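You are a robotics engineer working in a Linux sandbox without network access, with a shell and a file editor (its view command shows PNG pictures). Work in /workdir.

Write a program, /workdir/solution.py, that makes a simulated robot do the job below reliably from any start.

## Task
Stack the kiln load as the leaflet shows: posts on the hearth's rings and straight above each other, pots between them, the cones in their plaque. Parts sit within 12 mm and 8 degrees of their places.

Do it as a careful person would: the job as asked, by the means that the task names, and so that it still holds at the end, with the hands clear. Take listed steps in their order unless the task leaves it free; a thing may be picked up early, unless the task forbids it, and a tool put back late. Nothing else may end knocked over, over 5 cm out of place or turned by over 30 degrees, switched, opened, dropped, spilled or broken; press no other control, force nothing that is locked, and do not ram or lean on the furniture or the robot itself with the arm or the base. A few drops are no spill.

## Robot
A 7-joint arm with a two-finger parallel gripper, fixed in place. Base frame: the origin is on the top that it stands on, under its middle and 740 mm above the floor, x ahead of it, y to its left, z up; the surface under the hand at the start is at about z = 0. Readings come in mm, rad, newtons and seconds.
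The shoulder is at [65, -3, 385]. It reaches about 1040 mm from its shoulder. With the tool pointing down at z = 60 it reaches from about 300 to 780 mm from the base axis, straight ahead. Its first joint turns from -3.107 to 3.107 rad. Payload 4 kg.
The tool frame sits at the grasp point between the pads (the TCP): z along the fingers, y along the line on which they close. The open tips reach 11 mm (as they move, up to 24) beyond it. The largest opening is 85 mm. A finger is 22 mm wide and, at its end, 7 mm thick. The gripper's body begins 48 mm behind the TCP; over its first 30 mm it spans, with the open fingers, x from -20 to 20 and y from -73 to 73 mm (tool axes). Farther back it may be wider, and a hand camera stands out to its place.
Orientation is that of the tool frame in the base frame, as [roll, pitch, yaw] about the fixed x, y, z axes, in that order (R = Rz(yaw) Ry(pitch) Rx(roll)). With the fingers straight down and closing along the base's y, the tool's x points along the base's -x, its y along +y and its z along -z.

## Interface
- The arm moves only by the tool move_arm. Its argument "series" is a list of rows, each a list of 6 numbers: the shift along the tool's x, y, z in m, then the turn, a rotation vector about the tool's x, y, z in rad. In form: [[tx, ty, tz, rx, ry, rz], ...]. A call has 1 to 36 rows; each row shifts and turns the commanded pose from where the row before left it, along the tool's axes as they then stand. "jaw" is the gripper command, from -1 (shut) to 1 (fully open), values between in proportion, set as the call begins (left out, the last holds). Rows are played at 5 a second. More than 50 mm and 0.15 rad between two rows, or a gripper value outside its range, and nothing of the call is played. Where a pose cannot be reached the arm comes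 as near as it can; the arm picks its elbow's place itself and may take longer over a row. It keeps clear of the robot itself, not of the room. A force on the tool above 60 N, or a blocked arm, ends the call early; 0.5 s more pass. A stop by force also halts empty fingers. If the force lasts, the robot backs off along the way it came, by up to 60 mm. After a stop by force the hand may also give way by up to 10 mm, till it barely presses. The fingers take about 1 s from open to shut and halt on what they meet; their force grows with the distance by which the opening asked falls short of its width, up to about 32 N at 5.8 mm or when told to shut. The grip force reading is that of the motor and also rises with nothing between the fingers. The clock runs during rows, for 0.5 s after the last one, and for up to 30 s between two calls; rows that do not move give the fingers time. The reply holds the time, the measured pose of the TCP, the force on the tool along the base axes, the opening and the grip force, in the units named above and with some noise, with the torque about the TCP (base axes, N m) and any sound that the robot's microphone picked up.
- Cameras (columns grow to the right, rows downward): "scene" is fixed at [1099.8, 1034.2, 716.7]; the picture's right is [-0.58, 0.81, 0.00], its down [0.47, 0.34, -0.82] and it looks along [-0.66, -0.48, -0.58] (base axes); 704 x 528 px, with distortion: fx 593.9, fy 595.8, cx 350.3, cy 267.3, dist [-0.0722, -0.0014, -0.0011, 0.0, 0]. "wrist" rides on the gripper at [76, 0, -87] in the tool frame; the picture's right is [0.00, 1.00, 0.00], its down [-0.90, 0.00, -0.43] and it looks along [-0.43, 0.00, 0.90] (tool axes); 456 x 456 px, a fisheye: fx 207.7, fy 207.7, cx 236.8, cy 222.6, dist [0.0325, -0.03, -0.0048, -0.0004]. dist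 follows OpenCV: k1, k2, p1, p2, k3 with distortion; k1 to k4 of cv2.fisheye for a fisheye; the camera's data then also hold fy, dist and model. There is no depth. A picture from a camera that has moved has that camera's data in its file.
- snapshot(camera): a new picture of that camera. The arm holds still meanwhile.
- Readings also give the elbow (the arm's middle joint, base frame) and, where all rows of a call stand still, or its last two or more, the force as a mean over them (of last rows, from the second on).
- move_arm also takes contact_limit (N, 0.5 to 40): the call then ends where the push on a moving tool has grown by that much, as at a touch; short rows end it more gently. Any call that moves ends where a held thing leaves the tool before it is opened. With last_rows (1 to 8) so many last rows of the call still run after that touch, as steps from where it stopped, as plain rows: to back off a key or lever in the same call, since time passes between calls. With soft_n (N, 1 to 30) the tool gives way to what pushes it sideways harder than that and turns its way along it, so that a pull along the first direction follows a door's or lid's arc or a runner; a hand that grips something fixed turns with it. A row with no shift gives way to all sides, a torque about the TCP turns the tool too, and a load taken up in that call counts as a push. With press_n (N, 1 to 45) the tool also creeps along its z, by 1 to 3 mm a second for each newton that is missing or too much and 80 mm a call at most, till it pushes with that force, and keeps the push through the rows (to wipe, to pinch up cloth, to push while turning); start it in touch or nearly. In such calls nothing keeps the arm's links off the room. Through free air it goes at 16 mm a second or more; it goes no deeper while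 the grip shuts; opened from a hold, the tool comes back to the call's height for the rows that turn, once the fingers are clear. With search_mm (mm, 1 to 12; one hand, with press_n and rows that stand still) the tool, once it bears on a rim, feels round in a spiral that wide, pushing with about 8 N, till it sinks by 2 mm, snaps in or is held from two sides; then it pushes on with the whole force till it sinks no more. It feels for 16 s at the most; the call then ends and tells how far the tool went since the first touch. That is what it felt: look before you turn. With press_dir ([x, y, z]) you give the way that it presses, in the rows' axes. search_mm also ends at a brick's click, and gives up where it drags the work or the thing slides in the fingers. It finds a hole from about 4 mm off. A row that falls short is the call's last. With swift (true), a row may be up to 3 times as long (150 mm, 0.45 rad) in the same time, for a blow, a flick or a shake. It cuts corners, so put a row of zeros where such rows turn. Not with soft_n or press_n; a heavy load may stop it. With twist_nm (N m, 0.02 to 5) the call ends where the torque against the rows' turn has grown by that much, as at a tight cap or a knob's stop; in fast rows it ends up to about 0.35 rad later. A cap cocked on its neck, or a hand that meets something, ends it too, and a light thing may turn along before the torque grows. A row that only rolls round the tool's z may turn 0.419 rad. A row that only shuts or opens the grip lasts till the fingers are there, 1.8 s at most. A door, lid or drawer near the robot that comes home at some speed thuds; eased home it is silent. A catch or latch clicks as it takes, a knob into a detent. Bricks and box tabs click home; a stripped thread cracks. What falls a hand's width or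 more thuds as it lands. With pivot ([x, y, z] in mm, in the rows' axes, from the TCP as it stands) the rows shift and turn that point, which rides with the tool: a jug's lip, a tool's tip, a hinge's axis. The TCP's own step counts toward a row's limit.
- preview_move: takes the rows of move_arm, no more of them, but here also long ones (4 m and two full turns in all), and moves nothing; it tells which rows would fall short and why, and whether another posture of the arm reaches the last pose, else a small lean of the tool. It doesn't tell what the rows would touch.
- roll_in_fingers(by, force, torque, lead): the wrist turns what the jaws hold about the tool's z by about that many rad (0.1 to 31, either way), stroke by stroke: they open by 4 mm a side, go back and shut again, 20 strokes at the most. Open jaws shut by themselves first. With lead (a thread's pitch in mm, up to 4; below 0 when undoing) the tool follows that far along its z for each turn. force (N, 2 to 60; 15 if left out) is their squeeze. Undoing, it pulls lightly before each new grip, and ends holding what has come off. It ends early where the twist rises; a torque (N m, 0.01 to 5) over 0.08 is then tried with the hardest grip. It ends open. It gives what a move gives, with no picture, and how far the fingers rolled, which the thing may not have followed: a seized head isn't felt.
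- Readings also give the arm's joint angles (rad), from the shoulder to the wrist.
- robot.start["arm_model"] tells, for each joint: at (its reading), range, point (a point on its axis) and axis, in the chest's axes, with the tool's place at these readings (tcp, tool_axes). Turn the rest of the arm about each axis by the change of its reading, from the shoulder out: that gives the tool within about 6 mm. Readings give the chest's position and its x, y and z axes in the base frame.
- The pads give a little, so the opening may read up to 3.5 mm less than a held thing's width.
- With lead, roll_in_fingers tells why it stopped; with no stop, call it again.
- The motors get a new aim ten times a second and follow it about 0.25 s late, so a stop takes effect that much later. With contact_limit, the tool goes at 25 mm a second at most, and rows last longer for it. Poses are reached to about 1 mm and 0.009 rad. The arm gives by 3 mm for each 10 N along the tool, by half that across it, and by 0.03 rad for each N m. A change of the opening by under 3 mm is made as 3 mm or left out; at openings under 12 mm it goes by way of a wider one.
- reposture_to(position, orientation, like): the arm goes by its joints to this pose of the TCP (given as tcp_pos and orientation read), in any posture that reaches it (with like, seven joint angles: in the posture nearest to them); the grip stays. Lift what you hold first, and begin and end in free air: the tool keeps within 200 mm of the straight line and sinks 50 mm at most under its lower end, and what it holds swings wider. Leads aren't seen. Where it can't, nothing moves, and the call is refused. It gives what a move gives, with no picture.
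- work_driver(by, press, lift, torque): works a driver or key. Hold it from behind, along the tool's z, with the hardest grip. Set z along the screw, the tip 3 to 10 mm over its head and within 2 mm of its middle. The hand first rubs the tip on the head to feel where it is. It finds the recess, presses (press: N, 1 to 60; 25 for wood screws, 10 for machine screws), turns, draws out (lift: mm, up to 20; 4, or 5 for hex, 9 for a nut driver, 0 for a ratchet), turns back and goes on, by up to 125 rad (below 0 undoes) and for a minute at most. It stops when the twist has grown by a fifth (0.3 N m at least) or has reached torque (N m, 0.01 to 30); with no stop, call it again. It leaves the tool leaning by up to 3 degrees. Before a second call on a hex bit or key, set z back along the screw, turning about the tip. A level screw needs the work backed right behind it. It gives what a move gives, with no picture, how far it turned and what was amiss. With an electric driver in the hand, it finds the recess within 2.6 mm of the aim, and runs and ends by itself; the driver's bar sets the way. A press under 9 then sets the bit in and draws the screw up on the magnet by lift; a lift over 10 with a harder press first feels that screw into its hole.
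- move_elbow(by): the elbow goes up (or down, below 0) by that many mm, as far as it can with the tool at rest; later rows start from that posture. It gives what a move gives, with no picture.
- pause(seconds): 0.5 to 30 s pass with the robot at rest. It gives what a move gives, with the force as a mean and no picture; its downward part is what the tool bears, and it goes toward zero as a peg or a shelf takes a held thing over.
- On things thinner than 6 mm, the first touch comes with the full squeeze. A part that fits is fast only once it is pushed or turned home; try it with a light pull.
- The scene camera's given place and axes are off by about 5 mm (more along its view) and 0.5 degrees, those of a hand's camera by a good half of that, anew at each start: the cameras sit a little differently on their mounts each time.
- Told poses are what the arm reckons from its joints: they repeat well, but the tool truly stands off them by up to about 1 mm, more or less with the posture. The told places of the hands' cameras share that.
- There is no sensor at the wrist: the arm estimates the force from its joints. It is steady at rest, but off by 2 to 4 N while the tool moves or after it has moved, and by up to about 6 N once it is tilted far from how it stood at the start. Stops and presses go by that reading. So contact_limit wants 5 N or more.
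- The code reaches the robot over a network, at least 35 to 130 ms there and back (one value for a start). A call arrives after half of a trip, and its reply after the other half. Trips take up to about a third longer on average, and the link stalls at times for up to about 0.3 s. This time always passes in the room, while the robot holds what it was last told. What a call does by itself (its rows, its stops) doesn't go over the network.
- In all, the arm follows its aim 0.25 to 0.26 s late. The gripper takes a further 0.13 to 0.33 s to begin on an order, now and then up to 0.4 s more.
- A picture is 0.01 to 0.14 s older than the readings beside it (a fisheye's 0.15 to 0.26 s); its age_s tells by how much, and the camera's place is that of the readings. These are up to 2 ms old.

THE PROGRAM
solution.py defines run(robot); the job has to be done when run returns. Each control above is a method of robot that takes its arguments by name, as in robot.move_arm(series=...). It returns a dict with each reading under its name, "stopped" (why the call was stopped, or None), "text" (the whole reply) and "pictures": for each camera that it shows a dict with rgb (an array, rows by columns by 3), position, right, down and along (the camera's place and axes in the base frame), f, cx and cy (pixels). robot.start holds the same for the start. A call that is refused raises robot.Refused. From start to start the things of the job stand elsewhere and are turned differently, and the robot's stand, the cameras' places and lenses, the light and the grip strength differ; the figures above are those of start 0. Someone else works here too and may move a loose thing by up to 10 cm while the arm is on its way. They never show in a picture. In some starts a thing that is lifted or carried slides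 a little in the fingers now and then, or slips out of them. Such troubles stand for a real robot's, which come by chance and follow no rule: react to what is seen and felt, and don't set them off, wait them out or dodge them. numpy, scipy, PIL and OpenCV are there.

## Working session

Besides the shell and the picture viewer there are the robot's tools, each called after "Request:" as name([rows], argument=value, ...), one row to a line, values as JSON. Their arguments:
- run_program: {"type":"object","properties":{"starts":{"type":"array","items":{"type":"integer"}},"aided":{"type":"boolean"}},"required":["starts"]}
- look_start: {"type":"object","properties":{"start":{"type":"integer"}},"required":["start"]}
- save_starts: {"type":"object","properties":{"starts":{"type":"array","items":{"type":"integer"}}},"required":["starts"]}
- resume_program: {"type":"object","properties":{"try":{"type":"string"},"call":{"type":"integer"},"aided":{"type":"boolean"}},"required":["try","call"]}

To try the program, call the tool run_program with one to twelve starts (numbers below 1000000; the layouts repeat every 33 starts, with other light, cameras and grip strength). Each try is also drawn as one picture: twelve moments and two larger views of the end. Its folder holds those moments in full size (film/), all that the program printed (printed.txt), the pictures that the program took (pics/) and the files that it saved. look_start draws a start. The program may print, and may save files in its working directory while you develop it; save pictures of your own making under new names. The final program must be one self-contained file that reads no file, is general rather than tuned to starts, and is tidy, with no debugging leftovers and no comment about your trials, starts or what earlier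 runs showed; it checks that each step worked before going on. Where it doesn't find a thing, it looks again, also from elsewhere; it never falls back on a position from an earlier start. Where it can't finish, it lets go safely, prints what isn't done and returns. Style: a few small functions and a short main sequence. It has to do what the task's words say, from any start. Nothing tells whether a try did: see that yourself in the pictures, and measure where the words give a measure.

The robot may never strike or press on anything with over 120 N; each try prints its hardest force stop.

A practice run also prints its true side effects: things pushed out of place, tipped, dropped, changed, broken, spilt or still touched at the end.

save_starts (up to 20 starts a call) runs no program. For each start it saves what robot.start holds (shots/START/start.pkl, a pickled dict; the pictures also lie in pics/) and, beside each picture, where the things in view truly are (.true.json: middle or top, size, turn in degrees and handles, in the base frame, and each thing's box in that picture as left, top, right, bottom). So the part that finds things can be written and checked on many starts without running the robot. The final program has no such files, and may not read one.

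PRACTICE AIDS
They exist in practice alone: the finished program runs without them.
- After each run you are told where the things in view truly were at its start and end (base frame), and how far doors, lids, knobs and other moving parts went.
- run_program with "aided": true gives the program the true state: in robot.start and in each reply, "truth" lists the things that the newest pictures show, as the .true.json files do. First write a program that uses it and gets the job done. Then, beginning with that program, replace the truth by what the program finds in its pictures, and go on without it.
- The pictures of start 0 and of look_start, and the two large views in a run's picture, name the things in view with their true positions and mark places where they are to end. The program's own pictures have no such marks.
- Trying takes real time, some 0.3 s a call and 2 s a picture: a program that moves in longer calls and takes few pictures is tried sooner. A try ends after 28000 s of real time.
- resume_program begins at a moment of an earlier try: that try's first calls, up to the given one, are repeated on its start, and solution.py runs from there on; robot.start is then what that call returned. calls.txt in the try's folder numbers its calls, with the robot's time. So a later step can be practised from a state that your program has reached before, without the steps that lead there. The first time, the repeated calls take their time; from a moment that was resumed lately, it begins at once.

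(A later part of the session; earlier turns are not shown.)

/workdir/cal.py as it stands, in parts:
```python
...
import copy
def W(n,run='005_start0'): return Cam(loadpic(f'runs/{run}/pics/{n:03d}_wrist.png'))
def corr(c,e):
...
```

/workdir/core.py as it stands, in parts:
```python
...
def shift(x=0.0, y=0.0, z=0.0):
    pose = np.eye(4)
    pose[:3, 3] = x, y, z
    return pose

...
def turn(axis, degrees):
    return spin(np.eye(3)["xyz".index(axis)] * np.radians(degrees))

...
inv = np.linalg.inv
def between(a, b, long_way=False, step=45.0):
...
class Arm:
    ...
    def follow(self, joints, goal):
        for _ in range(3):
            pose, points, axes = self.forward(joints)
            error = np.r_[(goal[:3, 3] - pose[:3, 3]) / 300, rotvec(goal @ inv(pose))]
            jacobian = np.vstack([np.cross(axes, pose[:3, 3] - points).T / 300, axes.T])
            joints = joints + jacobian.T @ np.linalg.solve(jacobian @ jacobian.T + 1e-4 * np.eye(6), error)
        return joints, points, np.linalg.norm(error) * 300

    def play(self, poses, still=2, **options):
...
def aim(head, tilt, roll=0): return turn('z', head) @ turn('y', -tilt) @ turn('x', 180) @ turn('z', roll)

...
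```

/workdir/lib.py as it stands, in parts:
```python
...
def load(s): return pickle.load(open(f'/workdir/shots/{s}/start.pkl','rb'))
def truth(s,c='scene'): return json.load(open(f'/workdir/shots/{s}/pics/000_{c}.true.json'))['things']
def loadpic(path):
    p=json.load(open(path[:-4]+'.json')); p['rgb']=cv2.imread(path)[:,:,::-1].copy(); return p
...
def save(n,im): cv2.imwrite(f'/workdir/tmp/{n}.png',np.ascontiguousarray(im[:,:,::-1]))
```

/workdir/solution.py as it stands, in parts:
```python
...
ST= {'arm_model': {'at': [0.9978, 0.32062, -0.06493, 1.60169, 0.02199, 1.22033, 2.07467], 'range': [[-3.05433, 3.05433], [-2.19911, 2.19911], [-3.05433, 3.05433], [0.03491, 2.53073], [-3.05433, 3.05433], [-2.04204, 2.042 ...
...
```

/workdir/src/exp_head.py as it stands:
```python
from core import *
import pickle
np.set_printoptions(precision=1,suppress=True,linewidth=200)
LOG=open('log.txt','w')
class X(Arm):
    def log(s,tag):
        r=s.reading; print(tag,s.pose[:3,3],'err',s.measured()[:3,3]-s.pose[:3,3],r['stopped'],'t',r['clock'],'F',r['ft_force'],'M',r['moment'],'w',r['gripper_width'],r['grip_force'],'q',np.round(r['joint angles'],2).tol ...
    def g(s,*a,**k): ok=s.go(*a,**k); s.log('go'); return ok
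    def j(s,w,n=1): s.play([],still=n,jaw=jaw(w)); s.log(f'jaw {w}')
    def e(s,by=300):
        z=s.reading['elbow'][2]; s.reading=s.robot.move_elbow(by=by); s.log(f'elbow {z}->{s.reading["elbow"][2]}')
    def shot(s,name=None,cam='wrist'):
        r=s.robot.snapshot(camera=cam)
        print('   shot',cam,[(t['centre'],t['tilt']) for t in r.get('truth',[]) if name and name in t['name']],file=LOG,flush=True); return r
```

View /workdir/tmp/a.png

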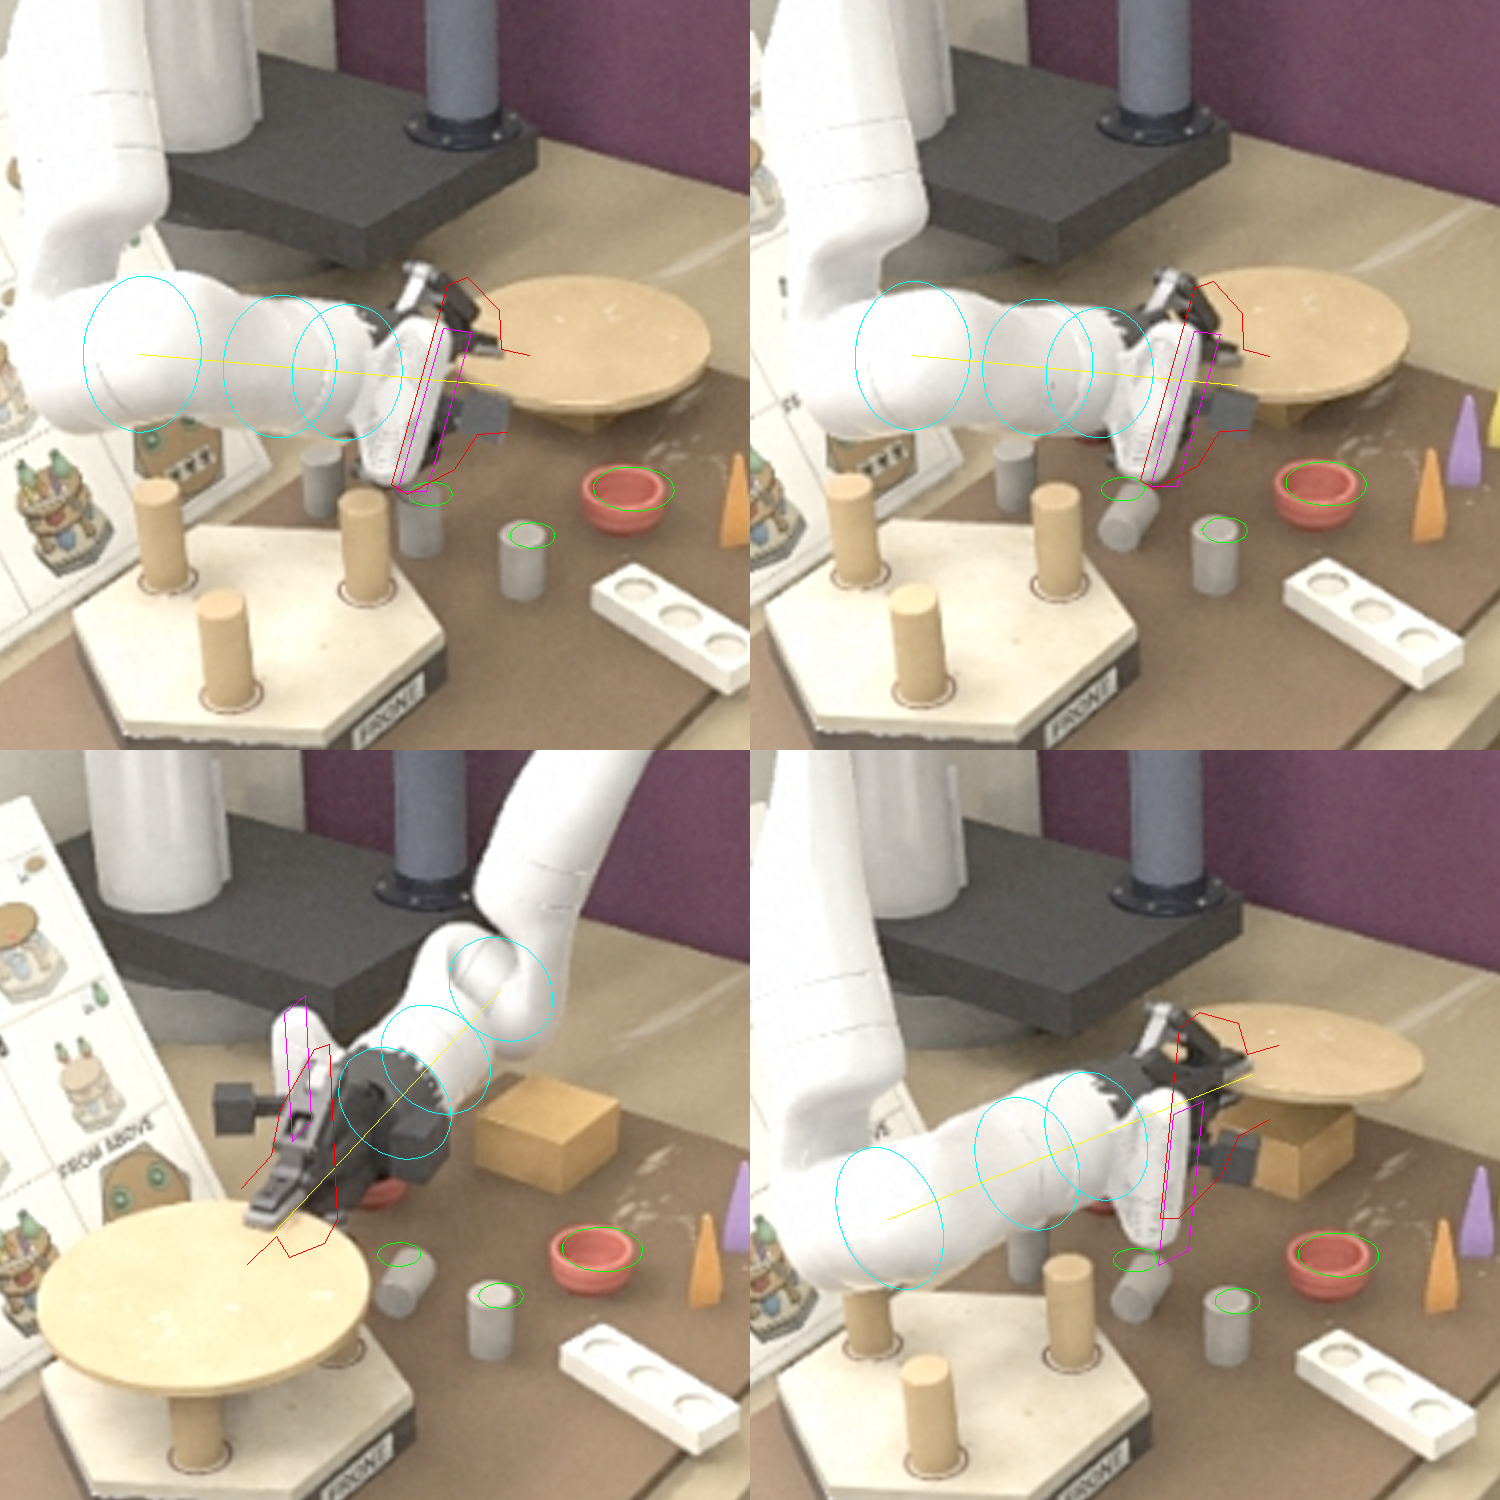

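```bash
cd /workdir; cat > mk.sh <<'EOF'
#!/bin/bash
# mk.sh < body : experiment program
(cat core.py; tail -n +2 src/exp_head.py; python3 -c "
import lib; s=lib.load(0); print('ST=',{k:s[k] for k in ('arm_model','chest position')})"; cat) > solution.py; python3 -c "import solution"; rm -f log.txt
EOF
chmod +x mk.sh; ./mk.sh <<'EOF'
def run(robot):
    a=X(robot,ST)
    at=lambda x,y,z,az,t: shift(x,y,z)@turn('z',az)@shift(75)@aim(180,t,90)
    G=at(100,380,58,0,62); H=G@shift(z=-60)
    a.pose=H
    for d in (-50,-40,-30,-20,-12,-6,0):
        a.g(G@shift(z=d),step=15); r=a.shot(); r=robot.snapshot(camera='scene')
        print('   ',[(t['centre'],t['tilt']) for t in r['truth'] if 'shelf' in t['name'] or 'short' in t['name']],file=LOG,flush=True)
EOF
```

```text
(no output)
```

Request:
resume_program(try="008_start0", call=37, aided=true)

```text
start 0: the program ran to its end; ended at 67 s after 21 calls; force stops 0; side effects: none; picture: runs/009_start0/film.png
truly, at the start (base frame, mm): tall kiln post middle [598.0, 325.0, 42.0], turned -180.0 degrees; sake cup middle [745.0, 252.0, 23.0], turned -97.0 degrees; tall kiln post middle [598.0, 400.0, 42.0], turned -180.0 degrees; sake cup middle [668.0, 368.0, 35.0], turned -172.0 degrees; tall kiln post middle [598.0, 475.0, 42.0], turned -180.0 degrees; sake cup middle [663.0, 489.0, 35.0], turned -180.0 degrees; round kiln shelf middle [800.0, 380.0, 56.0], turned -180.0 degrees; short kiln post middle [302.0, 325.0, 32.0], turned 180.0 degrees; sauce dish middle [208.0, 313.0, 26.0], turned -96.0 degrees; short kiln post middle [302.0, 400.0, 32.0], turned 180.0 degrees; sauce dish middle [210.0, 486.0, 26.0], turned -26.0 degrees; short kiln post middle [302.0, 475.0, 32.0], turned -180.0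 degrees; sauce dish middle [82.0, 601.0, 26.0], turned 149.0 degrees; round kiln shelf middle [100.0, 380.0, 56.0], turned -180.0 degrees; bud vase middle [706.0, 574.0, 43.0], turned -104.0 degrees; bud vase middle [610.0, 591.0, 43.0], turned 169.0 degrees
truly, at the end (base frame, mm): tall kiln post middle [450.0, 333.0, 78.0], turned 180.0 degrees; sake cup middle [745.0, 252.0, 23.0], turned -97.0 degrees; tall kiln post middle [393.0, 434.0, 78.0], turned 180.0 degrees; sake cup middle [668.0, 368.0, 35.0], turned -172.0 degrees; tall kiln post middle [508.0, 433.0, 78.0], turned 180.0 degrees; sake cup middle [663.0, 489.0, 35.0], turned 180.0 degrees; round kiln shelf middle [800.0, 380.0, 56.0], turned 180.0 degrees; short kiln post middle [302.0, 325.0, 32.0], turned 180.0 degrees; sauce dish middle [208.0, 313.0, 26.0], turned -96.0 degrees; short kiln post middle [292.0, 407.0, 25.0], turned 114.0 degrees; sauce dish middle [210.0, 486.0, 26.0], turned -26.0 degrees; short kiln post middle [302.0, 475.0, 32.0], turned 180.0 degrees; sauce dish middle [82.0, 601.0, 26.0], turned 149.0 degrees; round kiln shelf middle [94.0, 380.0, 56.0], turned 180.0 degrees; bud vase middle [706.0, 574.0, 43.0], turned -104.0 degrees; bud vase middle [610.0, 591.0, 43.0], turned 169.0 degrees
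```

```bash
cd /workdir; cat runs/009_start0/log.txt | grep -v shot | cut -c1-200; ls runs/009_start0/pics | grep png | tr '\n' ' '
```

```text
go [219.1 380.   81.5] err [ 0.5 -0.4 -0.1] None t 58.2 F [2.8, 2.6, 2.6] M [-0.08, -0.13, 0.44] w 35.6 0.1 q [0.63, 1.33, -0.17, 1.25, -0.49, 1.47, 1.11] []
    [([800.0, 380.0, 56.0], 0), ([302.0, 325.0, 32.0], 0), ([302.0, 400.0, 32.0], 0), ([302.0, 475.0, 32.0], 0), ([100.0, 380.0, 56.0], 0)]
go [210.3 380.   76.8] err [ 0.4 -0.2  2.2] None t 59.6 F [3.7, 1.5, 5.7] M [-0.19, -0.33, 0.34] w 35.6 0.0 q [0.64, 1.32, -0.18, 1.29, -0.49, 1.44, 1.12] []
    [([800.0, 380.0, 56.0], 0), ([302.0, 325.0, 32.0], 0), ([300.0, 400.0, 33.0], 5), ([302.0, 475.0, 32.0], 0), ([100.0, 380.0, 56.0], 0)]
go [201.5 380.   72.1] err [3.3 0.8 4.7] None t 61.0 F [5.9, -0.2, 12.7] M [-0.1, -1.34, 0.04] w 36.0 1.8 q [0.64, 1.3, -0.18, 1.33, -0.5, 1.39, 1.12] []
    [([800.0, 380.0, 56.0], 0), ([302.0, 325.0, 32.0], 0), ([297.0, 401.0, 34.0], 11), ([302.0, 475.0, 32.0], 0), ([100.0, 380.0, 56.0], 0)]
go [192.7 380.   67.4] err [3.2 0.2 7.8] None t 62.4 F [4.2, -2.2, 18.5] M [-0.07, -1.76, -0.01] w 36.0 1.4 q [0.66, 1.28, -0.16, 1.38, -0.52, 1.35, 1.14] []
    [([800.0, 380.0, 56.0], 0), ([302.0, 325.0, 32.0], 0), ([293.0, 400.0, 35.0], 20), ([302.0, 475.0, 32.0], 0), ([100.0, 380.0, 56.0], 0)]
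go [185.6 380.   63.6] err [ 1.8  0.9 10.2] None t 63.9 F [0.2, -2.9, 23.9] M [0.0, -2.31, 0.0] w 36.0 1.6 q [0.67, 1.27, -0.16, 1.41, -0.53, 1.31, 1.15] []
    [([800.0, 380.0, 56.0], 0), ([302.0, 325.0, 32.0], 0), ([289.0, 401.0, 35.0], 32), ([302.0, 475.0, 32.0], 0), ([100.0, 380.0, 56.0], 0)]
go [180.3 380.   60.8] err [-0.3  0.7  0.7] None t 65.3 F [2.6, 2.8, 3.0] M [-0.05, -0.17, 0.52] w 35.6 0.0 q [0.67, 1.32, -0.17, 1.38, -0.53, 1.34, 1.15] []
    [([800.0, 380.0, 56.0], 0), ([302.0, 325.0, 32.0], 0), ([291.0, 407.0, 25.0], 90), ([302.0, 475.0, 32.0], 0), ([94.0, 380.0, 56.0], 0)]
go [175. 380.  58.] err [-0.1 -0.6  0.4] None t 67.0 F [2.3, 1.8, 1.7] M [0.02, -0.21, 0.36] w 35.6 0.1 q [0.67, 1.34, -0.18, 1.37, -0.53, 1.35, 1.15] []
    [([800.0, 380.0, 56.0], 0), ([302.0, 325.0, 32.0], 0), ([292.0, 407.0, 25.0], 90), ([302.0, 475.0, 32.0], 0), ([94.0, 380.0, 56.0], 0)]
048_scene.png 050_wrist.png 051_scene.png 053_wrist.png 054_scene.png 056_wrist.png 057_scene.png 059_wrist.png 060_scene.png 062_wrist.png 063_scene.png 065_wrist.png 066_scene.png 068_wrist.png 069_scene.png 
```

```bash
cd /workdir
cat > src/a_geom.py <<'EOF'
"""Stacks the kiln load as the leaflet shows. Lengths are in mm; poses are 4 x 4 matrices in the base frame."""
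from dataclasses import dataclass
from itertools import product

import cv2
import numpy as np
from numpy.linalg import inv, norm
from scipy.spatial.transform import Rotation


# ---------------------------------------------------------------- poses

def shift(x=0.0, y=0.0, z=0.0):
    pose = np.eye(4)
    pose[:3, 3] = x, y, z
    return pose


def spin(vector):
    pose = np.eye(4)
    pose[:3, :3] = cv2.Rodrigues(np.array(vector, float))[0]
    return pose


def turn(axis, degrees):
    return spin(np.eye(3)["xyz".index(axis)] * np.radians(degrees))


def rotvec(pose):
    return Rotation.from_matrix(pose[:3, :3]).as_rotvec()


def apply(pose, points):
    return np.asarray(points, float) @ pose[:3, :3].T + pose[:3, 3]


def unit(vectors):
    return vectors / (norm(vectors, axis=-1, keepdims=True) + 1e-12)


def aim(heading, tilt=0.0, roll=0.0):
    """The tool pointing down, its fingers tipped by tilt toward the heading, where its camera is."""
    return turn("z", heading) @ turn("y", -tilt) @ turn("x", 180) @ turn("z", roll)


def bearing(vector):
    return np.degrees(np.arctan2(vector[1], vector[0]))


def lean(pose):
    return np.degrees(np.arccos(np.clip(pose[2, 2], -1, 1)))

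EOF
cat > src/b_parts.py <<'EOF'

# ---------------------------------------------------------------- the parts

BOARD = 12.0            # top of the board that the parts stand on
BOARD_TINT = 0.23, -0.21


def lathe(*profile, sides=32, start=0.0):
    """Rings of corners, from the bottom up, for a profile of (radius, height)."""
    angles = np.radians(start + np.arange(sides) * 360 / sides)
    return np.array([np.c_[r * np.cos(angles), r * np.sin(angles), np.full(sides, z)] for r, z in profile])


def box(length, width, height):
    return lathe((0.5 ** 0.5, 0), (0.5 ** 0.5, 1), sides=4, start=45) * [length, width, height]


@dataclass(eq=False)
class Kind:
    """A part's shape, with its origin under its middle and its front toward +y."""
    name: str
    count: int
    rings: np.ndarray
    tint: tuple             # log(red / green), log(blue / green)
    repeat: float = 0.0     # the turn after which it looks the same; 0 if it is round
    marks: tuple = ()       # circles on its top
    rest: float = BOARD     # height of what it stands on

    @property
    def height(self):
        return self.rings[..., 2].max()

    @property
    def radius(self):
        return norm(self.rings[..., :2], axis=-1).max()


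POST_PLACES = [apply(turn("z", angle), (66.5, 0, 0)) for angle in (-90, 30, 150)]
SOCKETS = [(x, 0, 0) for x in (35.7, 0, -35.7)]
CONE_SHAPE = lathe((11.7, 0), (11.7, 16), (3, 60), sides=3, start=90)
LEAFLET_SHAPE = box(420, 2, 257) + [[[0, 0, 0]], [[0, -148, 0]]]

HEARTH = Kind("hearth", 1, lathe((103.5, 0), (103.5, 36), sides=6), (0.05, -0.13), 120,
              tuple(lathe((17, 36))[0] + place for place in POST_PLACES))
LEAFLET = Kind("leaflet", 1, LEAFLET_SHAPE, (0.03, -0.06), 360, rest=0)
TALL = Kind("tall post", 3, lathe((13, 0), (13, 60)), (0.25, -0.38))
SHORT = Kind("short post", 3, lathe((13, 0), (13, 40)), (0.09, -0.08))
CUP = Kind("cup", 3, lathe((15, 0), (18.8, 6), (22.2, 14), (23.8, 24), (24, 35), (23.7, 46)), (-0.18, 0.23))
DISH = Kind("dish", 3, lathe((15, 0), (19, 4), (23.1, 10), (24.5, 18), (24.7, 28)), (0.73, -0.16))
VASE = Kind("vase", 2, lathe((13.5, 0), (18, 6), (21.7, 14), (22.3, 22), (21.5, 30), (18.2, 38), (13.6, 46),
                             (12.4, 54), (12.7, 62)), (-0.18, -0.2))
SHELF = Kind("shelf", 2, lathe((87.5, 0), (87.5, 8), sides=64), (0.19, -0.34), rest=52)
PLAQUE = Kind("plaque", 1, box(108, 34, 16), (0.05, -0.1), 180,
              tuple(lathe((12.5, 16))[0] + socket for socket in SOCKETS))
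YELLOW = Kind("yellow cone", 1, CONE_SHAPE, (0.16, -0.75), 120)
ORANGE = Kind("orange cone", 1, CONE_SHAPE, (0.5, -0.65), 120)
PURPLE = Kind("purple cone", 1, CONE_SHAPE, (0.26, 0.33), 120)
PARTS = [SHELF, CUP, DISH, VASE, YELLOW, ORANGE, PURPLE, PLAQUE, TALL, SHORT]


@dataclass(eq=False)
class Thing:
    kind: Kind
    pose: np.ndarray

    @property
    def middle(self):
        return apply(self.pose, (0, 0, self.kind.height / 2))


# ---------------------------------------------------------------- the hand

def tip_reach(opening):
    """How far the finger tips stand out beyond the TCP."""
    return np.sqrt(57.2 ** 2 - (opening / 2 - 5.3) ** 2) - 33.1


def hand_balls(opening):
    """The hand and wrist as balls (x, y, z, radius) in the tool frame."""
    y, z = opening / 2, tip_reach(opening)
    corner = (55 + y / 5, -77 - y / 4)
    rods = [((y + 3.5, z - 3.5), (y + 3.5, z - 34), 7.5, 3.7), ((y + 8, z - 42), (y + 25, z - 51), 6, 7.5),
            ((y + 7.5, z - 44), (13, -77), 13, 6.5), ((y + 25, z - 51), corner, 6, 8), (corner, (30, -86), 6, 10)]
    balls = [(x, side * b, c, radius) for start, end, half, radius in rods for b, c in np.linspace(start, end, 5)
             for x in (-half, 0, half) for side in (1, -1)]
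    balls += [(0, b, -92, 29) for b in (-14, 14)] + [(0, 0, c, 39) for c in range(-115, -320, -24)]
    balls += [(58, b, -158, 21) for b in (-24, 0, 24)] + [(82, 0, -99, 21), (-48, 0, -102, 22)]
    return np.array(balls)

EOF
cat > src/c_see.py <<'EOF'

# ---------------------------------------------------------------- seeing

def sample(image, pixels, border=cv2.BORDER_REPLICATE):
    grid = np.atleast_3d(pixels).astype(np.float32) if pixels.ndim == 3 else pixels[None].astype(np.float32)
    values = cv2.remap(image, grid, None, cv2.INTER_LINEAR, borderMode=border)
    return values if pixels.ndim == 3 else values[0]


def edge_directions(image, noise):
    """Cosine and sine of twice the direction across the edges, fading out where there is only noise."""
    gx, gy = (cv2.Sobel(image, cv2.CV_32F, *order, scale=1 / 8) for order in ((1, 0), (0, 1)))
    xx, xy, yy = (gx * gx).sum(2), (gx * gy).sum(2), (gy * gy).sum(2)
    return np.dstack([xx - yy, 2 * xy]) / (xx + yy + noise ** 2)[..., None]


class Camera:
    """What is learnt about a camera: how it sits on its mount, and its colour cast."""

    def __init__(self):
        self.offset, self.cast = np.eye(4), np.zeros(2)


class View:
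    """One picture, with the hand masked out."""

    def __init__(self, picture, camera, tool=None, opening=0.0):
        self.camera, self.fisheye, self.dist = camera, picture["model"] == "fisheye", picture["dist"]
        self.focal, self.centre = np.array([picture["f"], picture["fy"]]), np.array([picture["cx"], picture["cy"]])
        self.told = shift(*picture["position"])
        self.told[:3, :3] = np.transpose([picture["right"], picture["down"], picture["along"]])
        self.image = cv2.GaussianBlur(np.log(picture["rgb"].astype(np.float32) + 20), (0, 0), 0.7)
        light = np.log(cv2.GaussianBlur(picture["rgb"].astype(np.float32), (0, 0), 1.0) + 8)
        self.tints = light[..., ::2] - light[..., 1:2]
        self.edges = edge_directions(self.image, 0.025)
        rows, columns = np.indices(self.image.shape[:2])
        self.clear = np.ones(rows.shape, np.float32)
        if self.fisheye:
            self.clear[np.hypot(columns - columns.mean(), rows - rows.mean()) > len(rows) / 2 - 6] = 0
            balls = hand_balls(opening)
            centres = apply(tool, balls[balls[:, 2] > -95, :3])
            sizes = self.focal[0] * balls[balls[:, 2] > -95, 3] / norm(centres - self.pose[:3, 3], axis=1)
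            for pixel, size in zip(self.project(centres), sizes):
                cv2.circle(self.clear, [int(v) for v in pixel], int(size + 6), 0, -1)

    @property
    def pose(self):
        return self.told @ self.camera.offset

    def project(self, points):
        local = apply(inv(self.pose), points)
        k, flat = self.dist, local[..., :2]
        if self.fisheye:
            angle = np.minimum(np.arctan2(norm(flat, axis=-1), local[..., 2]), 1.4)[..., None]
            return unit(flat) * angle * np.polyval([*k[::-1], 1], angle ** 2) * self.focal + self.centre
        flat = np.clip(flat / np.maximum(local[..., 2:], 1), -1, 1)
        square = (flat ** 2).sum(-1, keepdims=True)
        return flat * np.polyval([k[1], k[0], 1], square) * self.focal + self.centre

    def shows(self, pixels):
        return sample(self.clear, pixels, cv2.BORDER_CONSTANT) > 0.99

    def likeness(self, kind, pixels):
        """How well the colour at these pixels suits the kind, from 0 to 1."""
        miss = sample(self.tints, pixels) - self.camera.cast - kind.tint
        along = miss @ unit(np.array(kind.tint))
        spread = 0.08 + 0.4 * norm(kind.tint)
        return np.exp(-0.5 * ((along / spread) ** 2 + ((miss ** 2).sum(-1) - along ** 2) / (0.45 * spread) ** 2))


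def outline(thing, view):
    """Points and tangents along a thing's silhouette, its top's edge and its marks, where the view shows them."""
    rings, eye = thing.kind.rings, apply(inv(thing.pose), view.pose[:3, 3])
    corners = rings.reshape(-1, 3)
    axes = np.linalg.svd([corners.mean(0) - eye])[2]
    rays = (corners - eye) @ axes.T
    hull = cv2.convexHull((rays[:, 1:] / rays[:, :1]).astype(np.float32) * 1000, returnPoints=False).ravel()
    level = np.c_[hull, np.roll(hull, 1)] // rings.shape[1]
    on_top = eye[2] > thing.kind.height
    keep = (np.ptp(level, axis=1) <= 1) & ~(on_top & (level.min(1) == len(rings) - 1))
    loops = [rings[-1], *thing.kind.marks] * bool(on_top)
    starts = np.vstack([corners[hull][keep], *loops])
    ways = np.vstack([corners[np.roll(hull, 1)][keep], *(np.roll(loop, 1, 0) for loop in loops)]) - starts
    pixels = view.project(apply(thing.pose, [starts, starts + ways]))
    ends = np.cumsum(norm(pixels[1] - pixels[0], axis=1) + 1e-6)
    count = int(np.clip(ends[-1] / 2, 8, 160))
    index, part = np.divmod(np.interp((np.arange(count) + 0.5) / count * ends[-1], [0, *ends], range(len(ends) + 1)), 1)
    index = index.astype(int)
    points = apply(thing.pose, starts[index] + ways[index] * part[:, None])
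    pixels = view.project(points)
    normals = unit(view.project(points + unit(ways[index]) @ thing.pose[:3, :3].T) - pixels)[:, ::-1] * [1, -1]
    shown = view.shows(pixels)
    return points[shown], pixels[shown], normals[shown], shown.mean()


def edge_misses(thing, view, reach):
    """For each outline point: how many pixels the nearest edge is off, and how that changes with the point."""
    points, pixels, normals, _ = outline(thing, view)
    if len(points) < 4:
        return np.zeros((0, 3)), np.zeros((0, 3)), np.zeros(0)
    steps = np.arange(-reach - 0.75, reach + 0.8, 0.25)
    profile = sample(view.image, pixels[:, None] + normals[:, None] * steps[:, None])
    slope = norm(profile[:, 6:] - profile[:, :-6], axis=2)
    left, mid, right = slope[:, :-2], slope[:, 1:-1], slope[:, 2:]
    peaks = np.sqrt(mid) * (mid >= left) * (mid >= right) * (mid > 0.03) * np.exp(-(steps[4:-4] / reach) ** 2)
    rows, best = np.arange(len(points)), peaks.argmax(1)
    a, b, c = left[rows, best], mid[rows, best], right[rows, best]
    misses = steps[4:-4][best] + 0.125 * (a - c) / np.minimum(a - 2 * b + c, -1e-9)
    slopes = ((view.project(points + np.eye(3)[:, None] * 0.1) - pixels) * normals).sum(2).T / 0.1
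    found = peaks.max(1) > 0
    return points[found], slopes[found], misses[found]


def adjust(things, views, freedom, frame=None, camera_freedom=np.zeros(6), reaches=(6, 5, 4, 3, 2, 2, 1.5)):
    """Fits the things' outlines to the edges in the views.

    freedom tells how far each may shift (mm) and turn (rad) along the axes of the frame, by default
    the base's axes at its middle. With camera_freedom the camera's place on its mount is fitted too."""
    scales = np.r_[camera_freedom, np.tile(freedom, len(things))]
    total = np.zeros(len(scales))
    for reach in reaches:
        frames = [shift(*thing.middle) if frame is None else frame for thing in things]
        matrix, vector = np.eye(len(scales)), -total
        for (i, thing), view in product(enumerate(things, 1), views):
            points, slopes, misses = edge_misses(thing, view, reach)
            rows = np.zeros((len(points), len(scales)))
            for column, about, sign in ((0, view.pose, -1), (6 * i, frames[i - 1], 1)):
                moments = np.cross(points - about[:3, 3], slopes)
                rows[:, column:column + 6] = sign * np.c_[slopes @ about[:3, :3], moments @ about[:3, :3]]
            weighted = (rows * scales).T / (1 + (3 * misses / reach) ** 2)
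            matrix += weighted @ (rows * scales)
            vector += weighted @ misses
        step = np.linalg.solve(matrix, vector)
        total += step
        moves = [shift(*part[:3]) @ spin(part[3:]) for part in (step * scales).reshape(-1, 6)]
        views[0].camera.offset = views[0].camera.offset @ moves[0]
        for thing, about, move in zip(things, frames, moves[1:]):
            thing.pose = about @ move @ inv(about) @ thing.pose


def match(thing, views):
    """How well the views bear a thing out: by its edges, by its colour, and how much of it they show."""
    sums = np.zeros(3)
    for view in views:
        _, pixels, normals, share = outline(thing, view)
        if share > 0.3:
            x, y = normals.T
            edges = (sample(view.edges, pixels) * np.c_[x * x - y * y, 2 * x * y]).sum(1)
            inner = view.project(thing.middle) * 0.4 + pixels * 0.6
            sums += share * np.array([edges.mean(), view.likeness(thing.kind, inner).mean(), 1])
    return (*sums[:2] / max(sums[2], 1e-6), sums[2])


def from_above(view, corner, size, height, cell):
    """The pixels of a level grid, and where the view shows it."""
    y, x = np.indices(size)
    pixels = view.project(np.dstack([corner[0] + x * cell, corner[1] + y * cell, np.full(size, height)]))
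    return pixels, view.shows(pixels)

EOF
cat > build.sh <<'EOF'
#!/bin/bash
cat src/[a-z]_*.py > kiln.py
EOF
chmod +x build.sh; ./build.sh
cat > dev.py <<'EOF'
from kiln import *
import lib,json,pickle,time
from lib import save
np.set_printoptions(precision=2,suppress=True,linewidth=200)
ALL=[0]+list(range(2,33))+[34]
def tool_of(pic):
    t=shift(*pic['position']); t[:3,:3]=np.transpose([pic['right'],pic['down'],pic['along']])
    m=shift(76,0,-87); m[:3,:3]=np.transpose([[0,1,0],unit(np.array([-.9,0,-.43])),unit(np.array([-.43,0,.9]))])
    return t@inv(m)
def mkview(pic,cam=None,opening=85):
    v=View(pic,cam or Camera(),tool_of(pic),opening); v.rgb=pic['rgb']; return v
def pv(run,n,cam=None,opening=85): return mkview(lib.loadpic(f'runs/{run}/pics/{n:03d}_wrist.png'),cam,opening)
def draw(v,things,s=2,mask=True,gamma=1):
    im=cv2.resize(v.rgb,None,fx=s,fy=s,interpolation=cv2.INTER_CUBIC); im=(255*(im/255.)**gamma).astype(np.uint8)
    if mask:
        cs,_=cv2.findContours(cv2.resize((v.clear>.5).astype(np.uint8),None,fx=s,fy=s),cv2.RETR_LIST,cv2.CHAIN_APPROX_NONE); cv2.drawContours(im,cs,-1,(255,0,255))
    for t in things:
        for p in outline(t,v)[1]: cv2.circle(im,[int(round(x)) for x in (p+.5)*s-.5],1 if s>1.5 else 0,(0,255,255),-1)
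    return im
def crop(v,things,n=200,pad=1.3,gamma=1):
    px=v.project(apply(things[0].pose,things[0].kind.rings.reshape(-1,3))); m=(px.max(0)+px.min(0))/2; s=n/np.ptp(px,axis=0).max()/pad
    im=cv2.warpAffine(v.rgb,np.array([[s,0,n/2-s*m[0]],[0,s,n/2-s*m[1]]]),(n,n),flags=cv2.INTER_CUBIC); im=(255*(im/255.)**gamma).astype(np.uint8)
    for t in things:
        for p in outline(t,v)[1]: cv2.circle(im,[int(round(x)) for x in (p-m)*s+n/2],0 if n<250 else 1,(0,255,255),-1)
    return im
def sheet(name,ims,cols):
    H=max(i.shape[0] for i in ims);W=max(i.shape[1] for i in ims)
    ims=[cv2.copyMakeBorder(i,0,H-i.shape[0],0,W-i.shape[1],0) for i in ims]
    while len(ims)%cols: ims.append(ims[0]*0)
    save(name,np.vstack([np.hstack(ims[i:i+cols]) for i in range(0,len(ims),cols)]))
def text(im,t): cv2.putText(im,str(t),(3,13),0,.45,(0,0,0),3); cv2.putText(im,str(t),(3,13),0,.45,(255,255,0),1); return im
EOF
cat > tmp/t3.py <<'EOF'
from dev import *
cam=Camera(); e=np.load('tmp/e1.npy'); cam.offset=shift(*e[:3])@spin(-e[3:6])
ims=[]
for run,n,w in (('005_start0',3,85),('008_start0',46,35.6),('008_start0',57,8.1),('008_start0',87,42.4)):
    ims.append(draw(pv(run,n,cam,w),[Thing(HEARTH,shift(450,400,12))],1.5,gamma=.6))
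sheet('a',ims,2)
EOF
python3 tmp/t3.py
```

```text
(no output)
```

View /workdir/tmp/a.png

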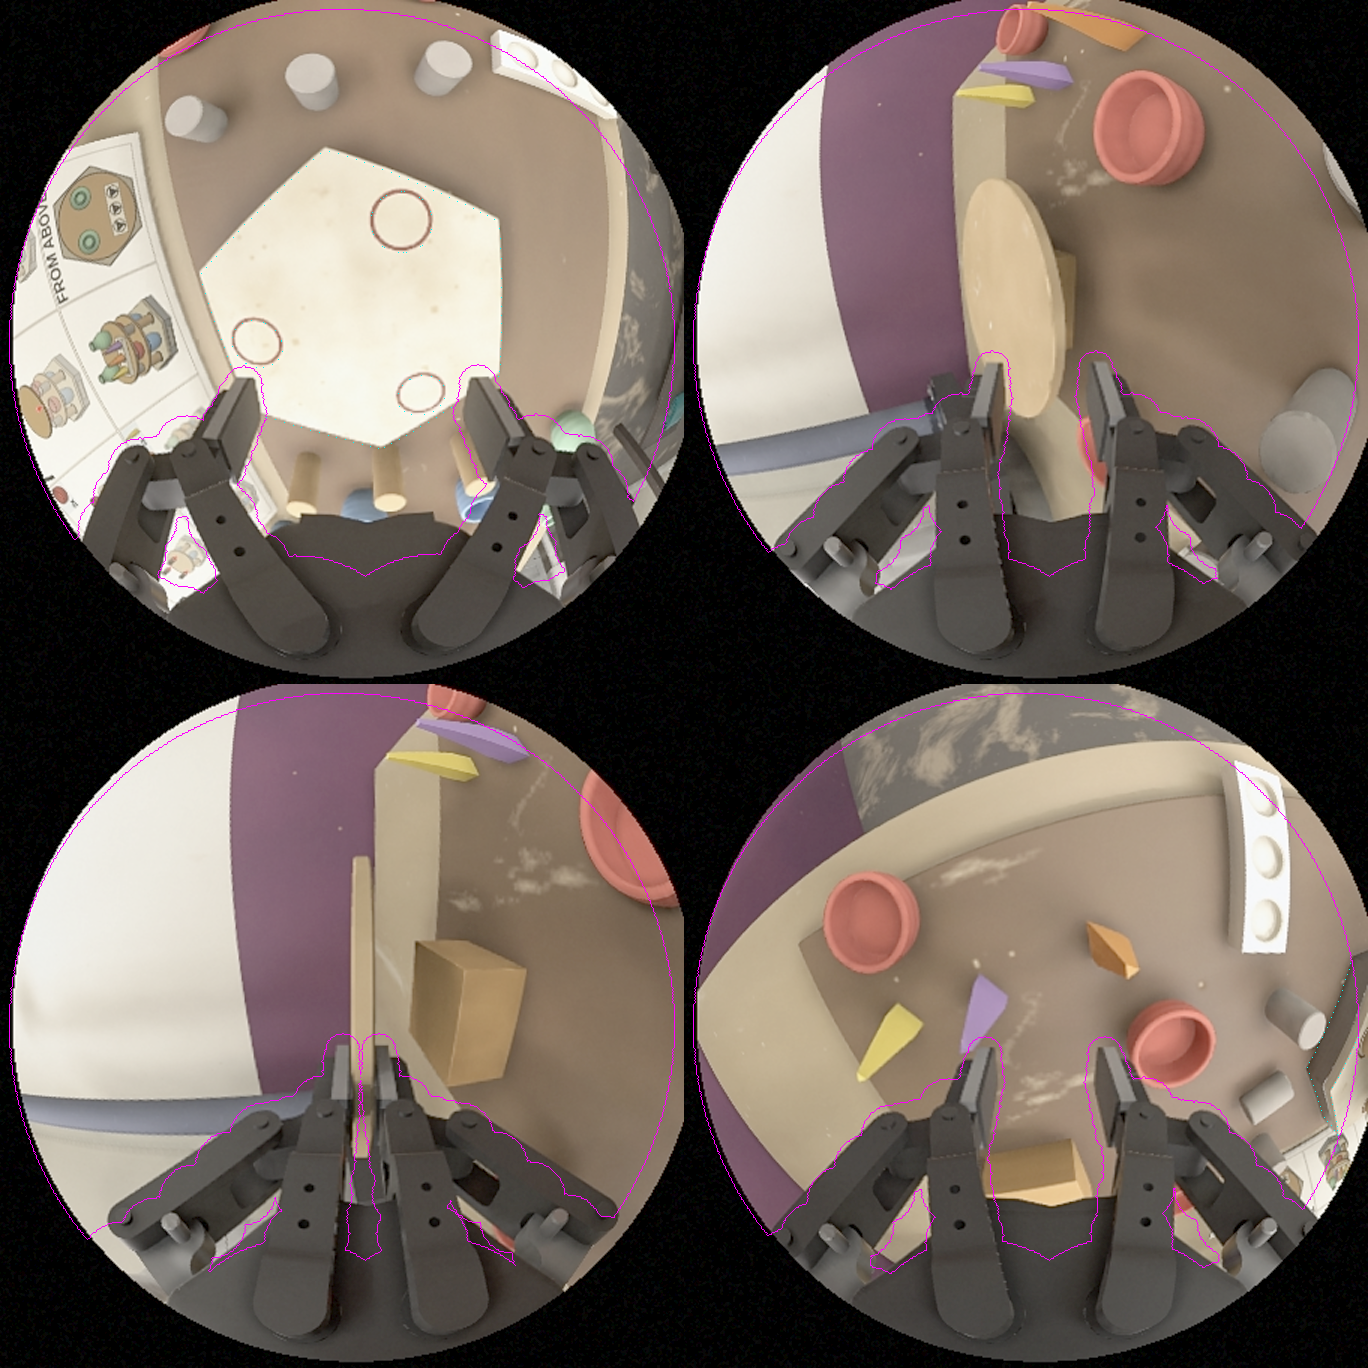

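```bash
cd /workdir; python3 - <<'EOF'
import re
p='src/b_parts.py'; s=open(p).read()
s=s.replace("balls += [(0, b, -92, 29) for b in (-14, 14)] + [(0, 0, c, 39) for c in range(-115, -320, -24)]",
"balls += [(a, b, -73, 15) for a, b in product((-18, 18), (-14, 0, 14))] + [(0, b, -92, 30) for b in (-14, 14)]\n    balls += [(0, 0, c, 39) for c in range(-115, -320, -24)]")
open(p,'w').write(s)
p='src/c_see.py'; s=open(p).read()
s=s.replace("self.clear[np.hypot(columns - columns.mean(), rows - rows.mean()) > len(rows) / 2 - 6] = 0","self.clear[np.hypot(columns - self.centre[0], rows - self.centre[1]) > len(rows) / 2 - 5] = 0")
s=s[:s.index("def from_above")]
s+='''def likely_places(kind, views, area, count):
    """Upright poses at which the views, seen from above, show the edge of the kind's top and its colour."""
    cell = 2.0 if kind.radius < 30 else 4.0
    low, high = np.array(area[0]), np.array(area[1])
    grid = low + np.dstack(np.meshgrid(*(np.arange(0, span, cell) for span in high - low)))
    yaws = np.arange(0, kind.repeat or 1, 400 / kind.radius if kind.radius > 30 else 360)
    scores, weights = 0, 0.3
    for view in views:
        top, body = (view.project(np.dstack([grid, np.full(grid.shape[:2], kind.rest + part * kind.height)]))
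                     for part in (1, 0.4))
        shown = view.shows(top).astype(np.float32)
        edges = edge_directions(sample(view.image, top), 0.025) * shown[..., None]
        likeness, size = view.likeness(kind, body).astype(np.float32) * view.shows(body), 0.5 * kind.radius / cell
        blobs = cv2.GaussianBlur(likeness, (0, 0), min(size, 5)) - cv2.GaussianBlur(likeness, (0, 0), 2.2 * size)
        rims = [rim_scores(edges, apply(turn("z", yaw), kind.rings[-1])[:, :2] / cell) for yaw in yaws]
        scores = scores + np.array([cv2.dilate(rim + blobs, np.ones((3, 3))) for rim in rims]) * shown
        weights = weights + shown
    best, poses = cv2.GaussianBlur((scores / weights).max(0), (0, 0), 1), []
    for _ in range(count):
        row, column = np.unravel_index(best.argmax(), best.shape)
        poses.append(shift(*grid[row, column], kind.rest) @ turn("z", yaws[scores[:, row, column].argmax()]))
        cv2.circle(best, (int(column), int(row)), int(max(kind.radius / 2, 20) / cell), -1, -1)
    return poses


def rim_scores(edges, polygon):
    """At each cell, how well the edge directions round it follow the polygon."""
    half = int(np.abs(polygon).max()) + 2
    template = np.zeros((2 * half + 1, 2 * half + 1, 2), np.float32)
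    for a, b in zip(polygon, np.roll(polygon, 1, 0)):
        angle = 2 * np.radians(bearing(b - a) + 90)
        cv2.line(template, *(np.round([a, b]).astype(int) + half).tolist(), (np.cos(angle), np.sin(angle)))
    template /= norm(template, axis=2).sum()
    return sum(cv2.filter2D(edges[..., i], -1, template[..., i], borderType=cv2.BORDER_CONSTANT) for i in (0, 1))


UPRIGHT = np.array([20, 20, 0.01, 0, 0, 0.4])

'''
open(p,'w').write(s)
EOF
./build.sh; cat > tmp/t3.py <<'EOF'
from dev import *
ims=[]
for s in ALL:
    st=lib.load(s); sh=[np.array(t['centre']) for t in lib.truth(s) if 'shelf' in t['name']]
    out=[]
    for c in ('scene','wrist'):
        v=mkview(st['pictures'][c]); t0=time.time(); res=[]
        for p in likely_places(HEARTH,[v],[(-200,-700),(900,900)],3):
          for k in (0,60):
            t=Thing(HEARTH,p@turn('z',k)); adjust([t],[v],UPRIGHT); res.append((match(t,[v]),t))
        res.sort(key=lambda r:-r[0][0]); m,t=res[0]
        out.append(f"{c} {t.pose[:2,3].round()} {bearing(t.pose[:3,0])%120:.0f} {np.array(m)} 2nd {res[1][0][0]:.2f} {res[2][0][0]:.2f} {time.time()-t0:.1f}s")
    print(s,np.mean(sh,0)[:2] if len(sh)==2 else None,*out)
EOF
python3 tmp/t3.py
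```

```text
0 [450. 380.] scene [455. 396.] 1 [0.81 0.75 1.  ] 2nd 0.67 0.32 0.9s wrist [445. 402.] 0 [0.8  0.86 1.  ] 2nd 0.70 0.45 0.9s
2 [450. 380.] scene [450. 398.] 120 [0.87 0.93 1.  ] 2nd 0.68 0.27 0.9s wrist [448. 401.] 120 [0.8  0.58 1.  ] 2nd 0.68 0.24 0.9s
3 [350. 380.] scene [356. 406.] 120 [0.86 0.57 1.  ] 2nd 0.65 0.26 0.9s wrist [343. 398.] 0 [0.76 0.97 1.  ] 2nd 0.72 0.28 0.9s
4 [450. 280.] scene [449. 309.] 120 [0.89 0.96 1.  ] 2nd 0.67 0.27 0.9s wrist [449. 316.] 105 [0.52 0.81 0.57] 2nd 0.50 0.26 0.8s
5 [450. 380.] scene [456. 399.] 0 [0.89 0.94 1.  ] 2nd 0.72 0.27 0.8s wrist [448. 400.] 119 [0.87 0.89 1.  ] 2nd 0.70 0.29 0.7s
6 [450. 380.] scene [450. 407.] 120 [0.85 0.85 1.  ] 2nd 0.67 0.26 0.9s wrist [448. 396.] 0 [0.84 0.65 1.  ] 2nd 0.71 0.28 0.9s
7 [450. 380.] scene [453. 399.] 0 [0.88 0.93 1.  ] 2nd 0.67 0.39 0.7s wrist [446. 401.] 0 [0.76 0.83 0.93] 2nd 0.72 0.27 0.7s
8 [450. 380.] scene [464. 398.] 120 [0.87 0.87 1.  ] 2nd 0.65 0.22 0.7s wrist [450. 397.] 0 [0.87 0.82 1.  ] 2nd 0.68 0.27 0.7s
9 [450. 380.] scene [444. 400.] 0 [0.85 0.86 1.  ] 2nd 0.66 0.23 0.9s wrist [452. 395.] 119 [0.77 0.97 1.  ] 2nd 0.71 0.24 0.9s
10 [450. 380.] scene [445. 398.] 120 [0.89 0.78 1.  ] 2nd 0.67 0.35 0.9s wrist [448. 397.] 0 [0.76 0.6  1.  ] 2nd 0.69 0.37 0.9s
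11 [450. 380.] scene [449. 388.] 0 [0.89 0.91 1.  ] 2nd 0.69 0.37 0.9s wrist [443. 400.] 120 [0.76 0.77 0.89] 2nd 0.70 0.45 0.9s
12 [450. 380.] scene [447. 386.] 120 [0.89 0.84 1.  ] 2nd 0.66 0.38 0.9s wrist [452. 395.] 120 [0.78 0.76 1.  ] 2nd 0.69 0.24 0.9s
13 [400. 380.] scene [403. 406.] 0 [0.89 0.85 1.  ] 2nd 0.69 0.27 0.9s wrist [399. 399.] 120 [0.86 0.8  1.  ] 2nd 0.68 0.48 0.9s
14 [400. 380.] scene [415. 408.] 120 [0.74 0.76 1.  ] 2nd 0.59 0.32 0.9s wrist [399. 398.] 120 [0.88 0.78 1.  ] 2nd 0.69 0.24 0.9s
15 [ 516.5 -120. ] scene [ 523. -103.] 75 [0.85 0.94 1.  ] 2nd 0.66 0.28 0.9s wrist [ 532. -103.] 76 [0.78 0.82 1.  ] 2nd 0.68 0.28 0.8s
16 [450. 380.] scene [460. 398.] 120 [0.81 0.94 1.  ] 2nd 0.59 0.30 0.7s wrist [447. 399.] 60 [0.69 0.75 1.  ] 2nd 0.68 0.28 0.7s
17 [450. 380.] scene [470. 404.] 120 [0.9  0.89 1.  ] 2nd 0.69 0.30 0.8s wrist [441. 395.] 0 [0.8  0.92 1.  ] 2nd 0.73 0.42 0.7s
18 [450. 380.] scene [451. 404.] 120 [0.86 0.79 1.  ] 2nd 0.68 0.35 0.8s wrist [450. 396.] 120 [0.86 0.87 0.89] 2nd 0.69 0.31 0.8s
19 [450. 380.] scene [437. 390.] 120 [0.87 0.78 1.  ] 2nd 0.68 0.39 0.9s wrist [451. 401.] 0 [0.77 0.93 0.88] 2nd 0.70 0.23 0.9s
20 [450. 380.] scene [443. 389.] 120 [0.86 0.8  1.  ] 2nd 0.67 0.25 0.9s wrist [448. 397.] 120 [0.88 0.83 1.  ] 2nd 0.67 0.24 0.9s
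21 [450. 380.] scene [454. 401.] 120 [0.88 0.95 1.  ] 2nd 0.70 0.29 0.9s wrist [450. 396.] 0 [0.78 0.77 1.  ] 2nd 0.71 0.24 0.9s
22 [450. 380.] scene [452. 389.] 0 [0.75 0.71 1.  ] 2nd 0.56 0.29 0.9s wrist [455. 400.] 120 [0.81 0.74 1.  ] 2nd 0.66 0.28 0.9s
23 [450. 380.] scene [452. 401.] 120 [0.87 0.73 1.  ] 2nd 0.69 0.26 0.9s wrist [450. 401.] 1 [0.83 0.85 0.84] 2nd 0.65 0.14 0.8s
24 [450. 380.] scene [450. 400.] 120 [0.8  0.62 1.  ] 2nd 0.67 0.36 0.8s wrist [451. 400.] 120 [0.91 0.92 1.  ] 2nd 0.68 0.45 0.8s
25 [450. 380.] scene [446. 393.] 120 [0.87 0.82 1.  ] 2nd 0.71 0.31 0.7s wrist [443. 400.] 60 [0.64 0.61 1.  ] 2nd 0.64 0.31 0.7s
26 [450. 380.] scene [454. 398.] 1 [0.86 0.89 1.  ] 2nd 0.64 0.21 0.7s wrist [447. 397.] 1 [0.86 0.81 1.  ] 2nd 0.67 0.14 0.7s
27 [400. 380.] scene [393. 388.] 119 [0.86 0.82 1.  ] 2nd 0.70 0.23 0.7s wrist [401. 398.] 120 [0.88 0.92 1.  ] 2nd 0.69 0.45 0.7s
28 [450. 380.] scene [449. 396.] 120 [0.84 0.94 1.  ] 2nd 0.63 0.35 0.7s wrist [450. 398.] 0 [0.9  0.68 1.  ] 2nd 0.72 0.22 0.7s
29 [450. 280.] scene [449. 300.] 0 [0.88 0.78 1.  ] 2nd 0.66 0.23 0.8s wrist [447. 300.] 0 [0.8  0.95 0.86] 2nd 0.70 0.29 0.9s
30 [450. 380.] scene [458. 400.] 120 [0.89 0.8  1.  ] 2nd 0.68 0.28 0.9s wrist [446. 400.] 120 [0.84 0.85 1.  ] 2nd 0.66 0.55 0.9s
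31 [400. 330.] scene [400. 351.] 0 [0.88 0.65 1.  ] 2nd 0.70 0.33 0.9s wrist [404. 351.] 0 [0.91 0.96 1.  ] 2nd 0.69 0.31 0.9s
32 [450. 280.] scene [451. 315.] 1 [0.87 0.81 1.  ] 2nd 0.67 0.26 0.9s wrist [448. 303.] 120 [0.71 0.77 0.75] 2nd 0.67 0.20 0.9s
34 [450. 380.] scene [457. 403.] 120 [0.9  0.64 1.  ] 2nd 0.69 0.24 0.9s wrist [450. 395.] 120 [0.84 0.65 1.  ] 2nd 0.71 0.22 0.9s
```

```bash
cd /workdir; df -h . | tail -1; cat > src/rec.py <<'EOF'


# ---- development recorder
import pickle as _pk, time as _time
_LOG = open('log.txt', 'w')
def say(*a): print(*a, file=_LOG, flush=True)
class Recorder:
    def __init__(s, robot):
        s.robot, s.start, s.Refused, s.file = robot, robot.start, robot.Refused, open('calls.pkl', 'wb')
        s.keep('start', {}, robot.start)
    def keep(s, name, kw, r):
        _pk.dump((name, kw, {**r, 'pictures': {c: {k: v for k, v in p.items() if k != 'rgb'} for c, p in r.get('pictures', {}).items()}}), s.file); s.file.flush()
    def __getattr__(s, name):
        def call(**kw):
            r = getattr(s.robot, name)(**kw); s.keep(name, kw, r); return r
        return call
EOF
(cat kiln.py; sed -n '/^def between/,/^def jaw/p' core.py; cat src/rec.py; cat <<'EOF'
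def run(robot):
    robot=Recorder(robot); a=Arm(robot); v=View(robot.start['pictures']['scene'],Camera()); res=[]
    for p in likely_places(HEARTH,[v],[(-200,-700),(900,900)],2):
        for k in (0,60):
            t=Thing(HEARTH,p@turn('z',k)); adjust([t],[v],UPRIGHT); res.append((match(t,[v])[0],t.pose))
    H=max(res,key=lambda r:r[0])[1]; H=max((H@turn('z',k) for k in (0,120,240)),key=lambda p:p[:2,1]@(p[:2,3]-[60,0]))
    for x,y,h,t in ((-230,0,100,0),(-60,150,10,0),(0,-20,90,0),(210,10,45,15)):
        G=H@shift(x,y,260)@aim(h,t); q0=np.array(a.reading['joint angles']); best=[]
        for lw in (0,1):
            q=q0; path=between(a.pose,G,lw); m=9
            for p in path: q,_,e=a.follow(q,p); m=min(m,(a.limits[:,1]-abs(q)).min())
            best.append((min(m,.3)-lw*.01,path))
        a.play(max(best,key=lambda b:b[0])[1]); robot.snapshot(camera='wrist')
EOF
) > solution.py; python3 -c "import solution"; rm -f log.txt
```

```text
/dev/vda        252G  1.5G   80G   2% /
```

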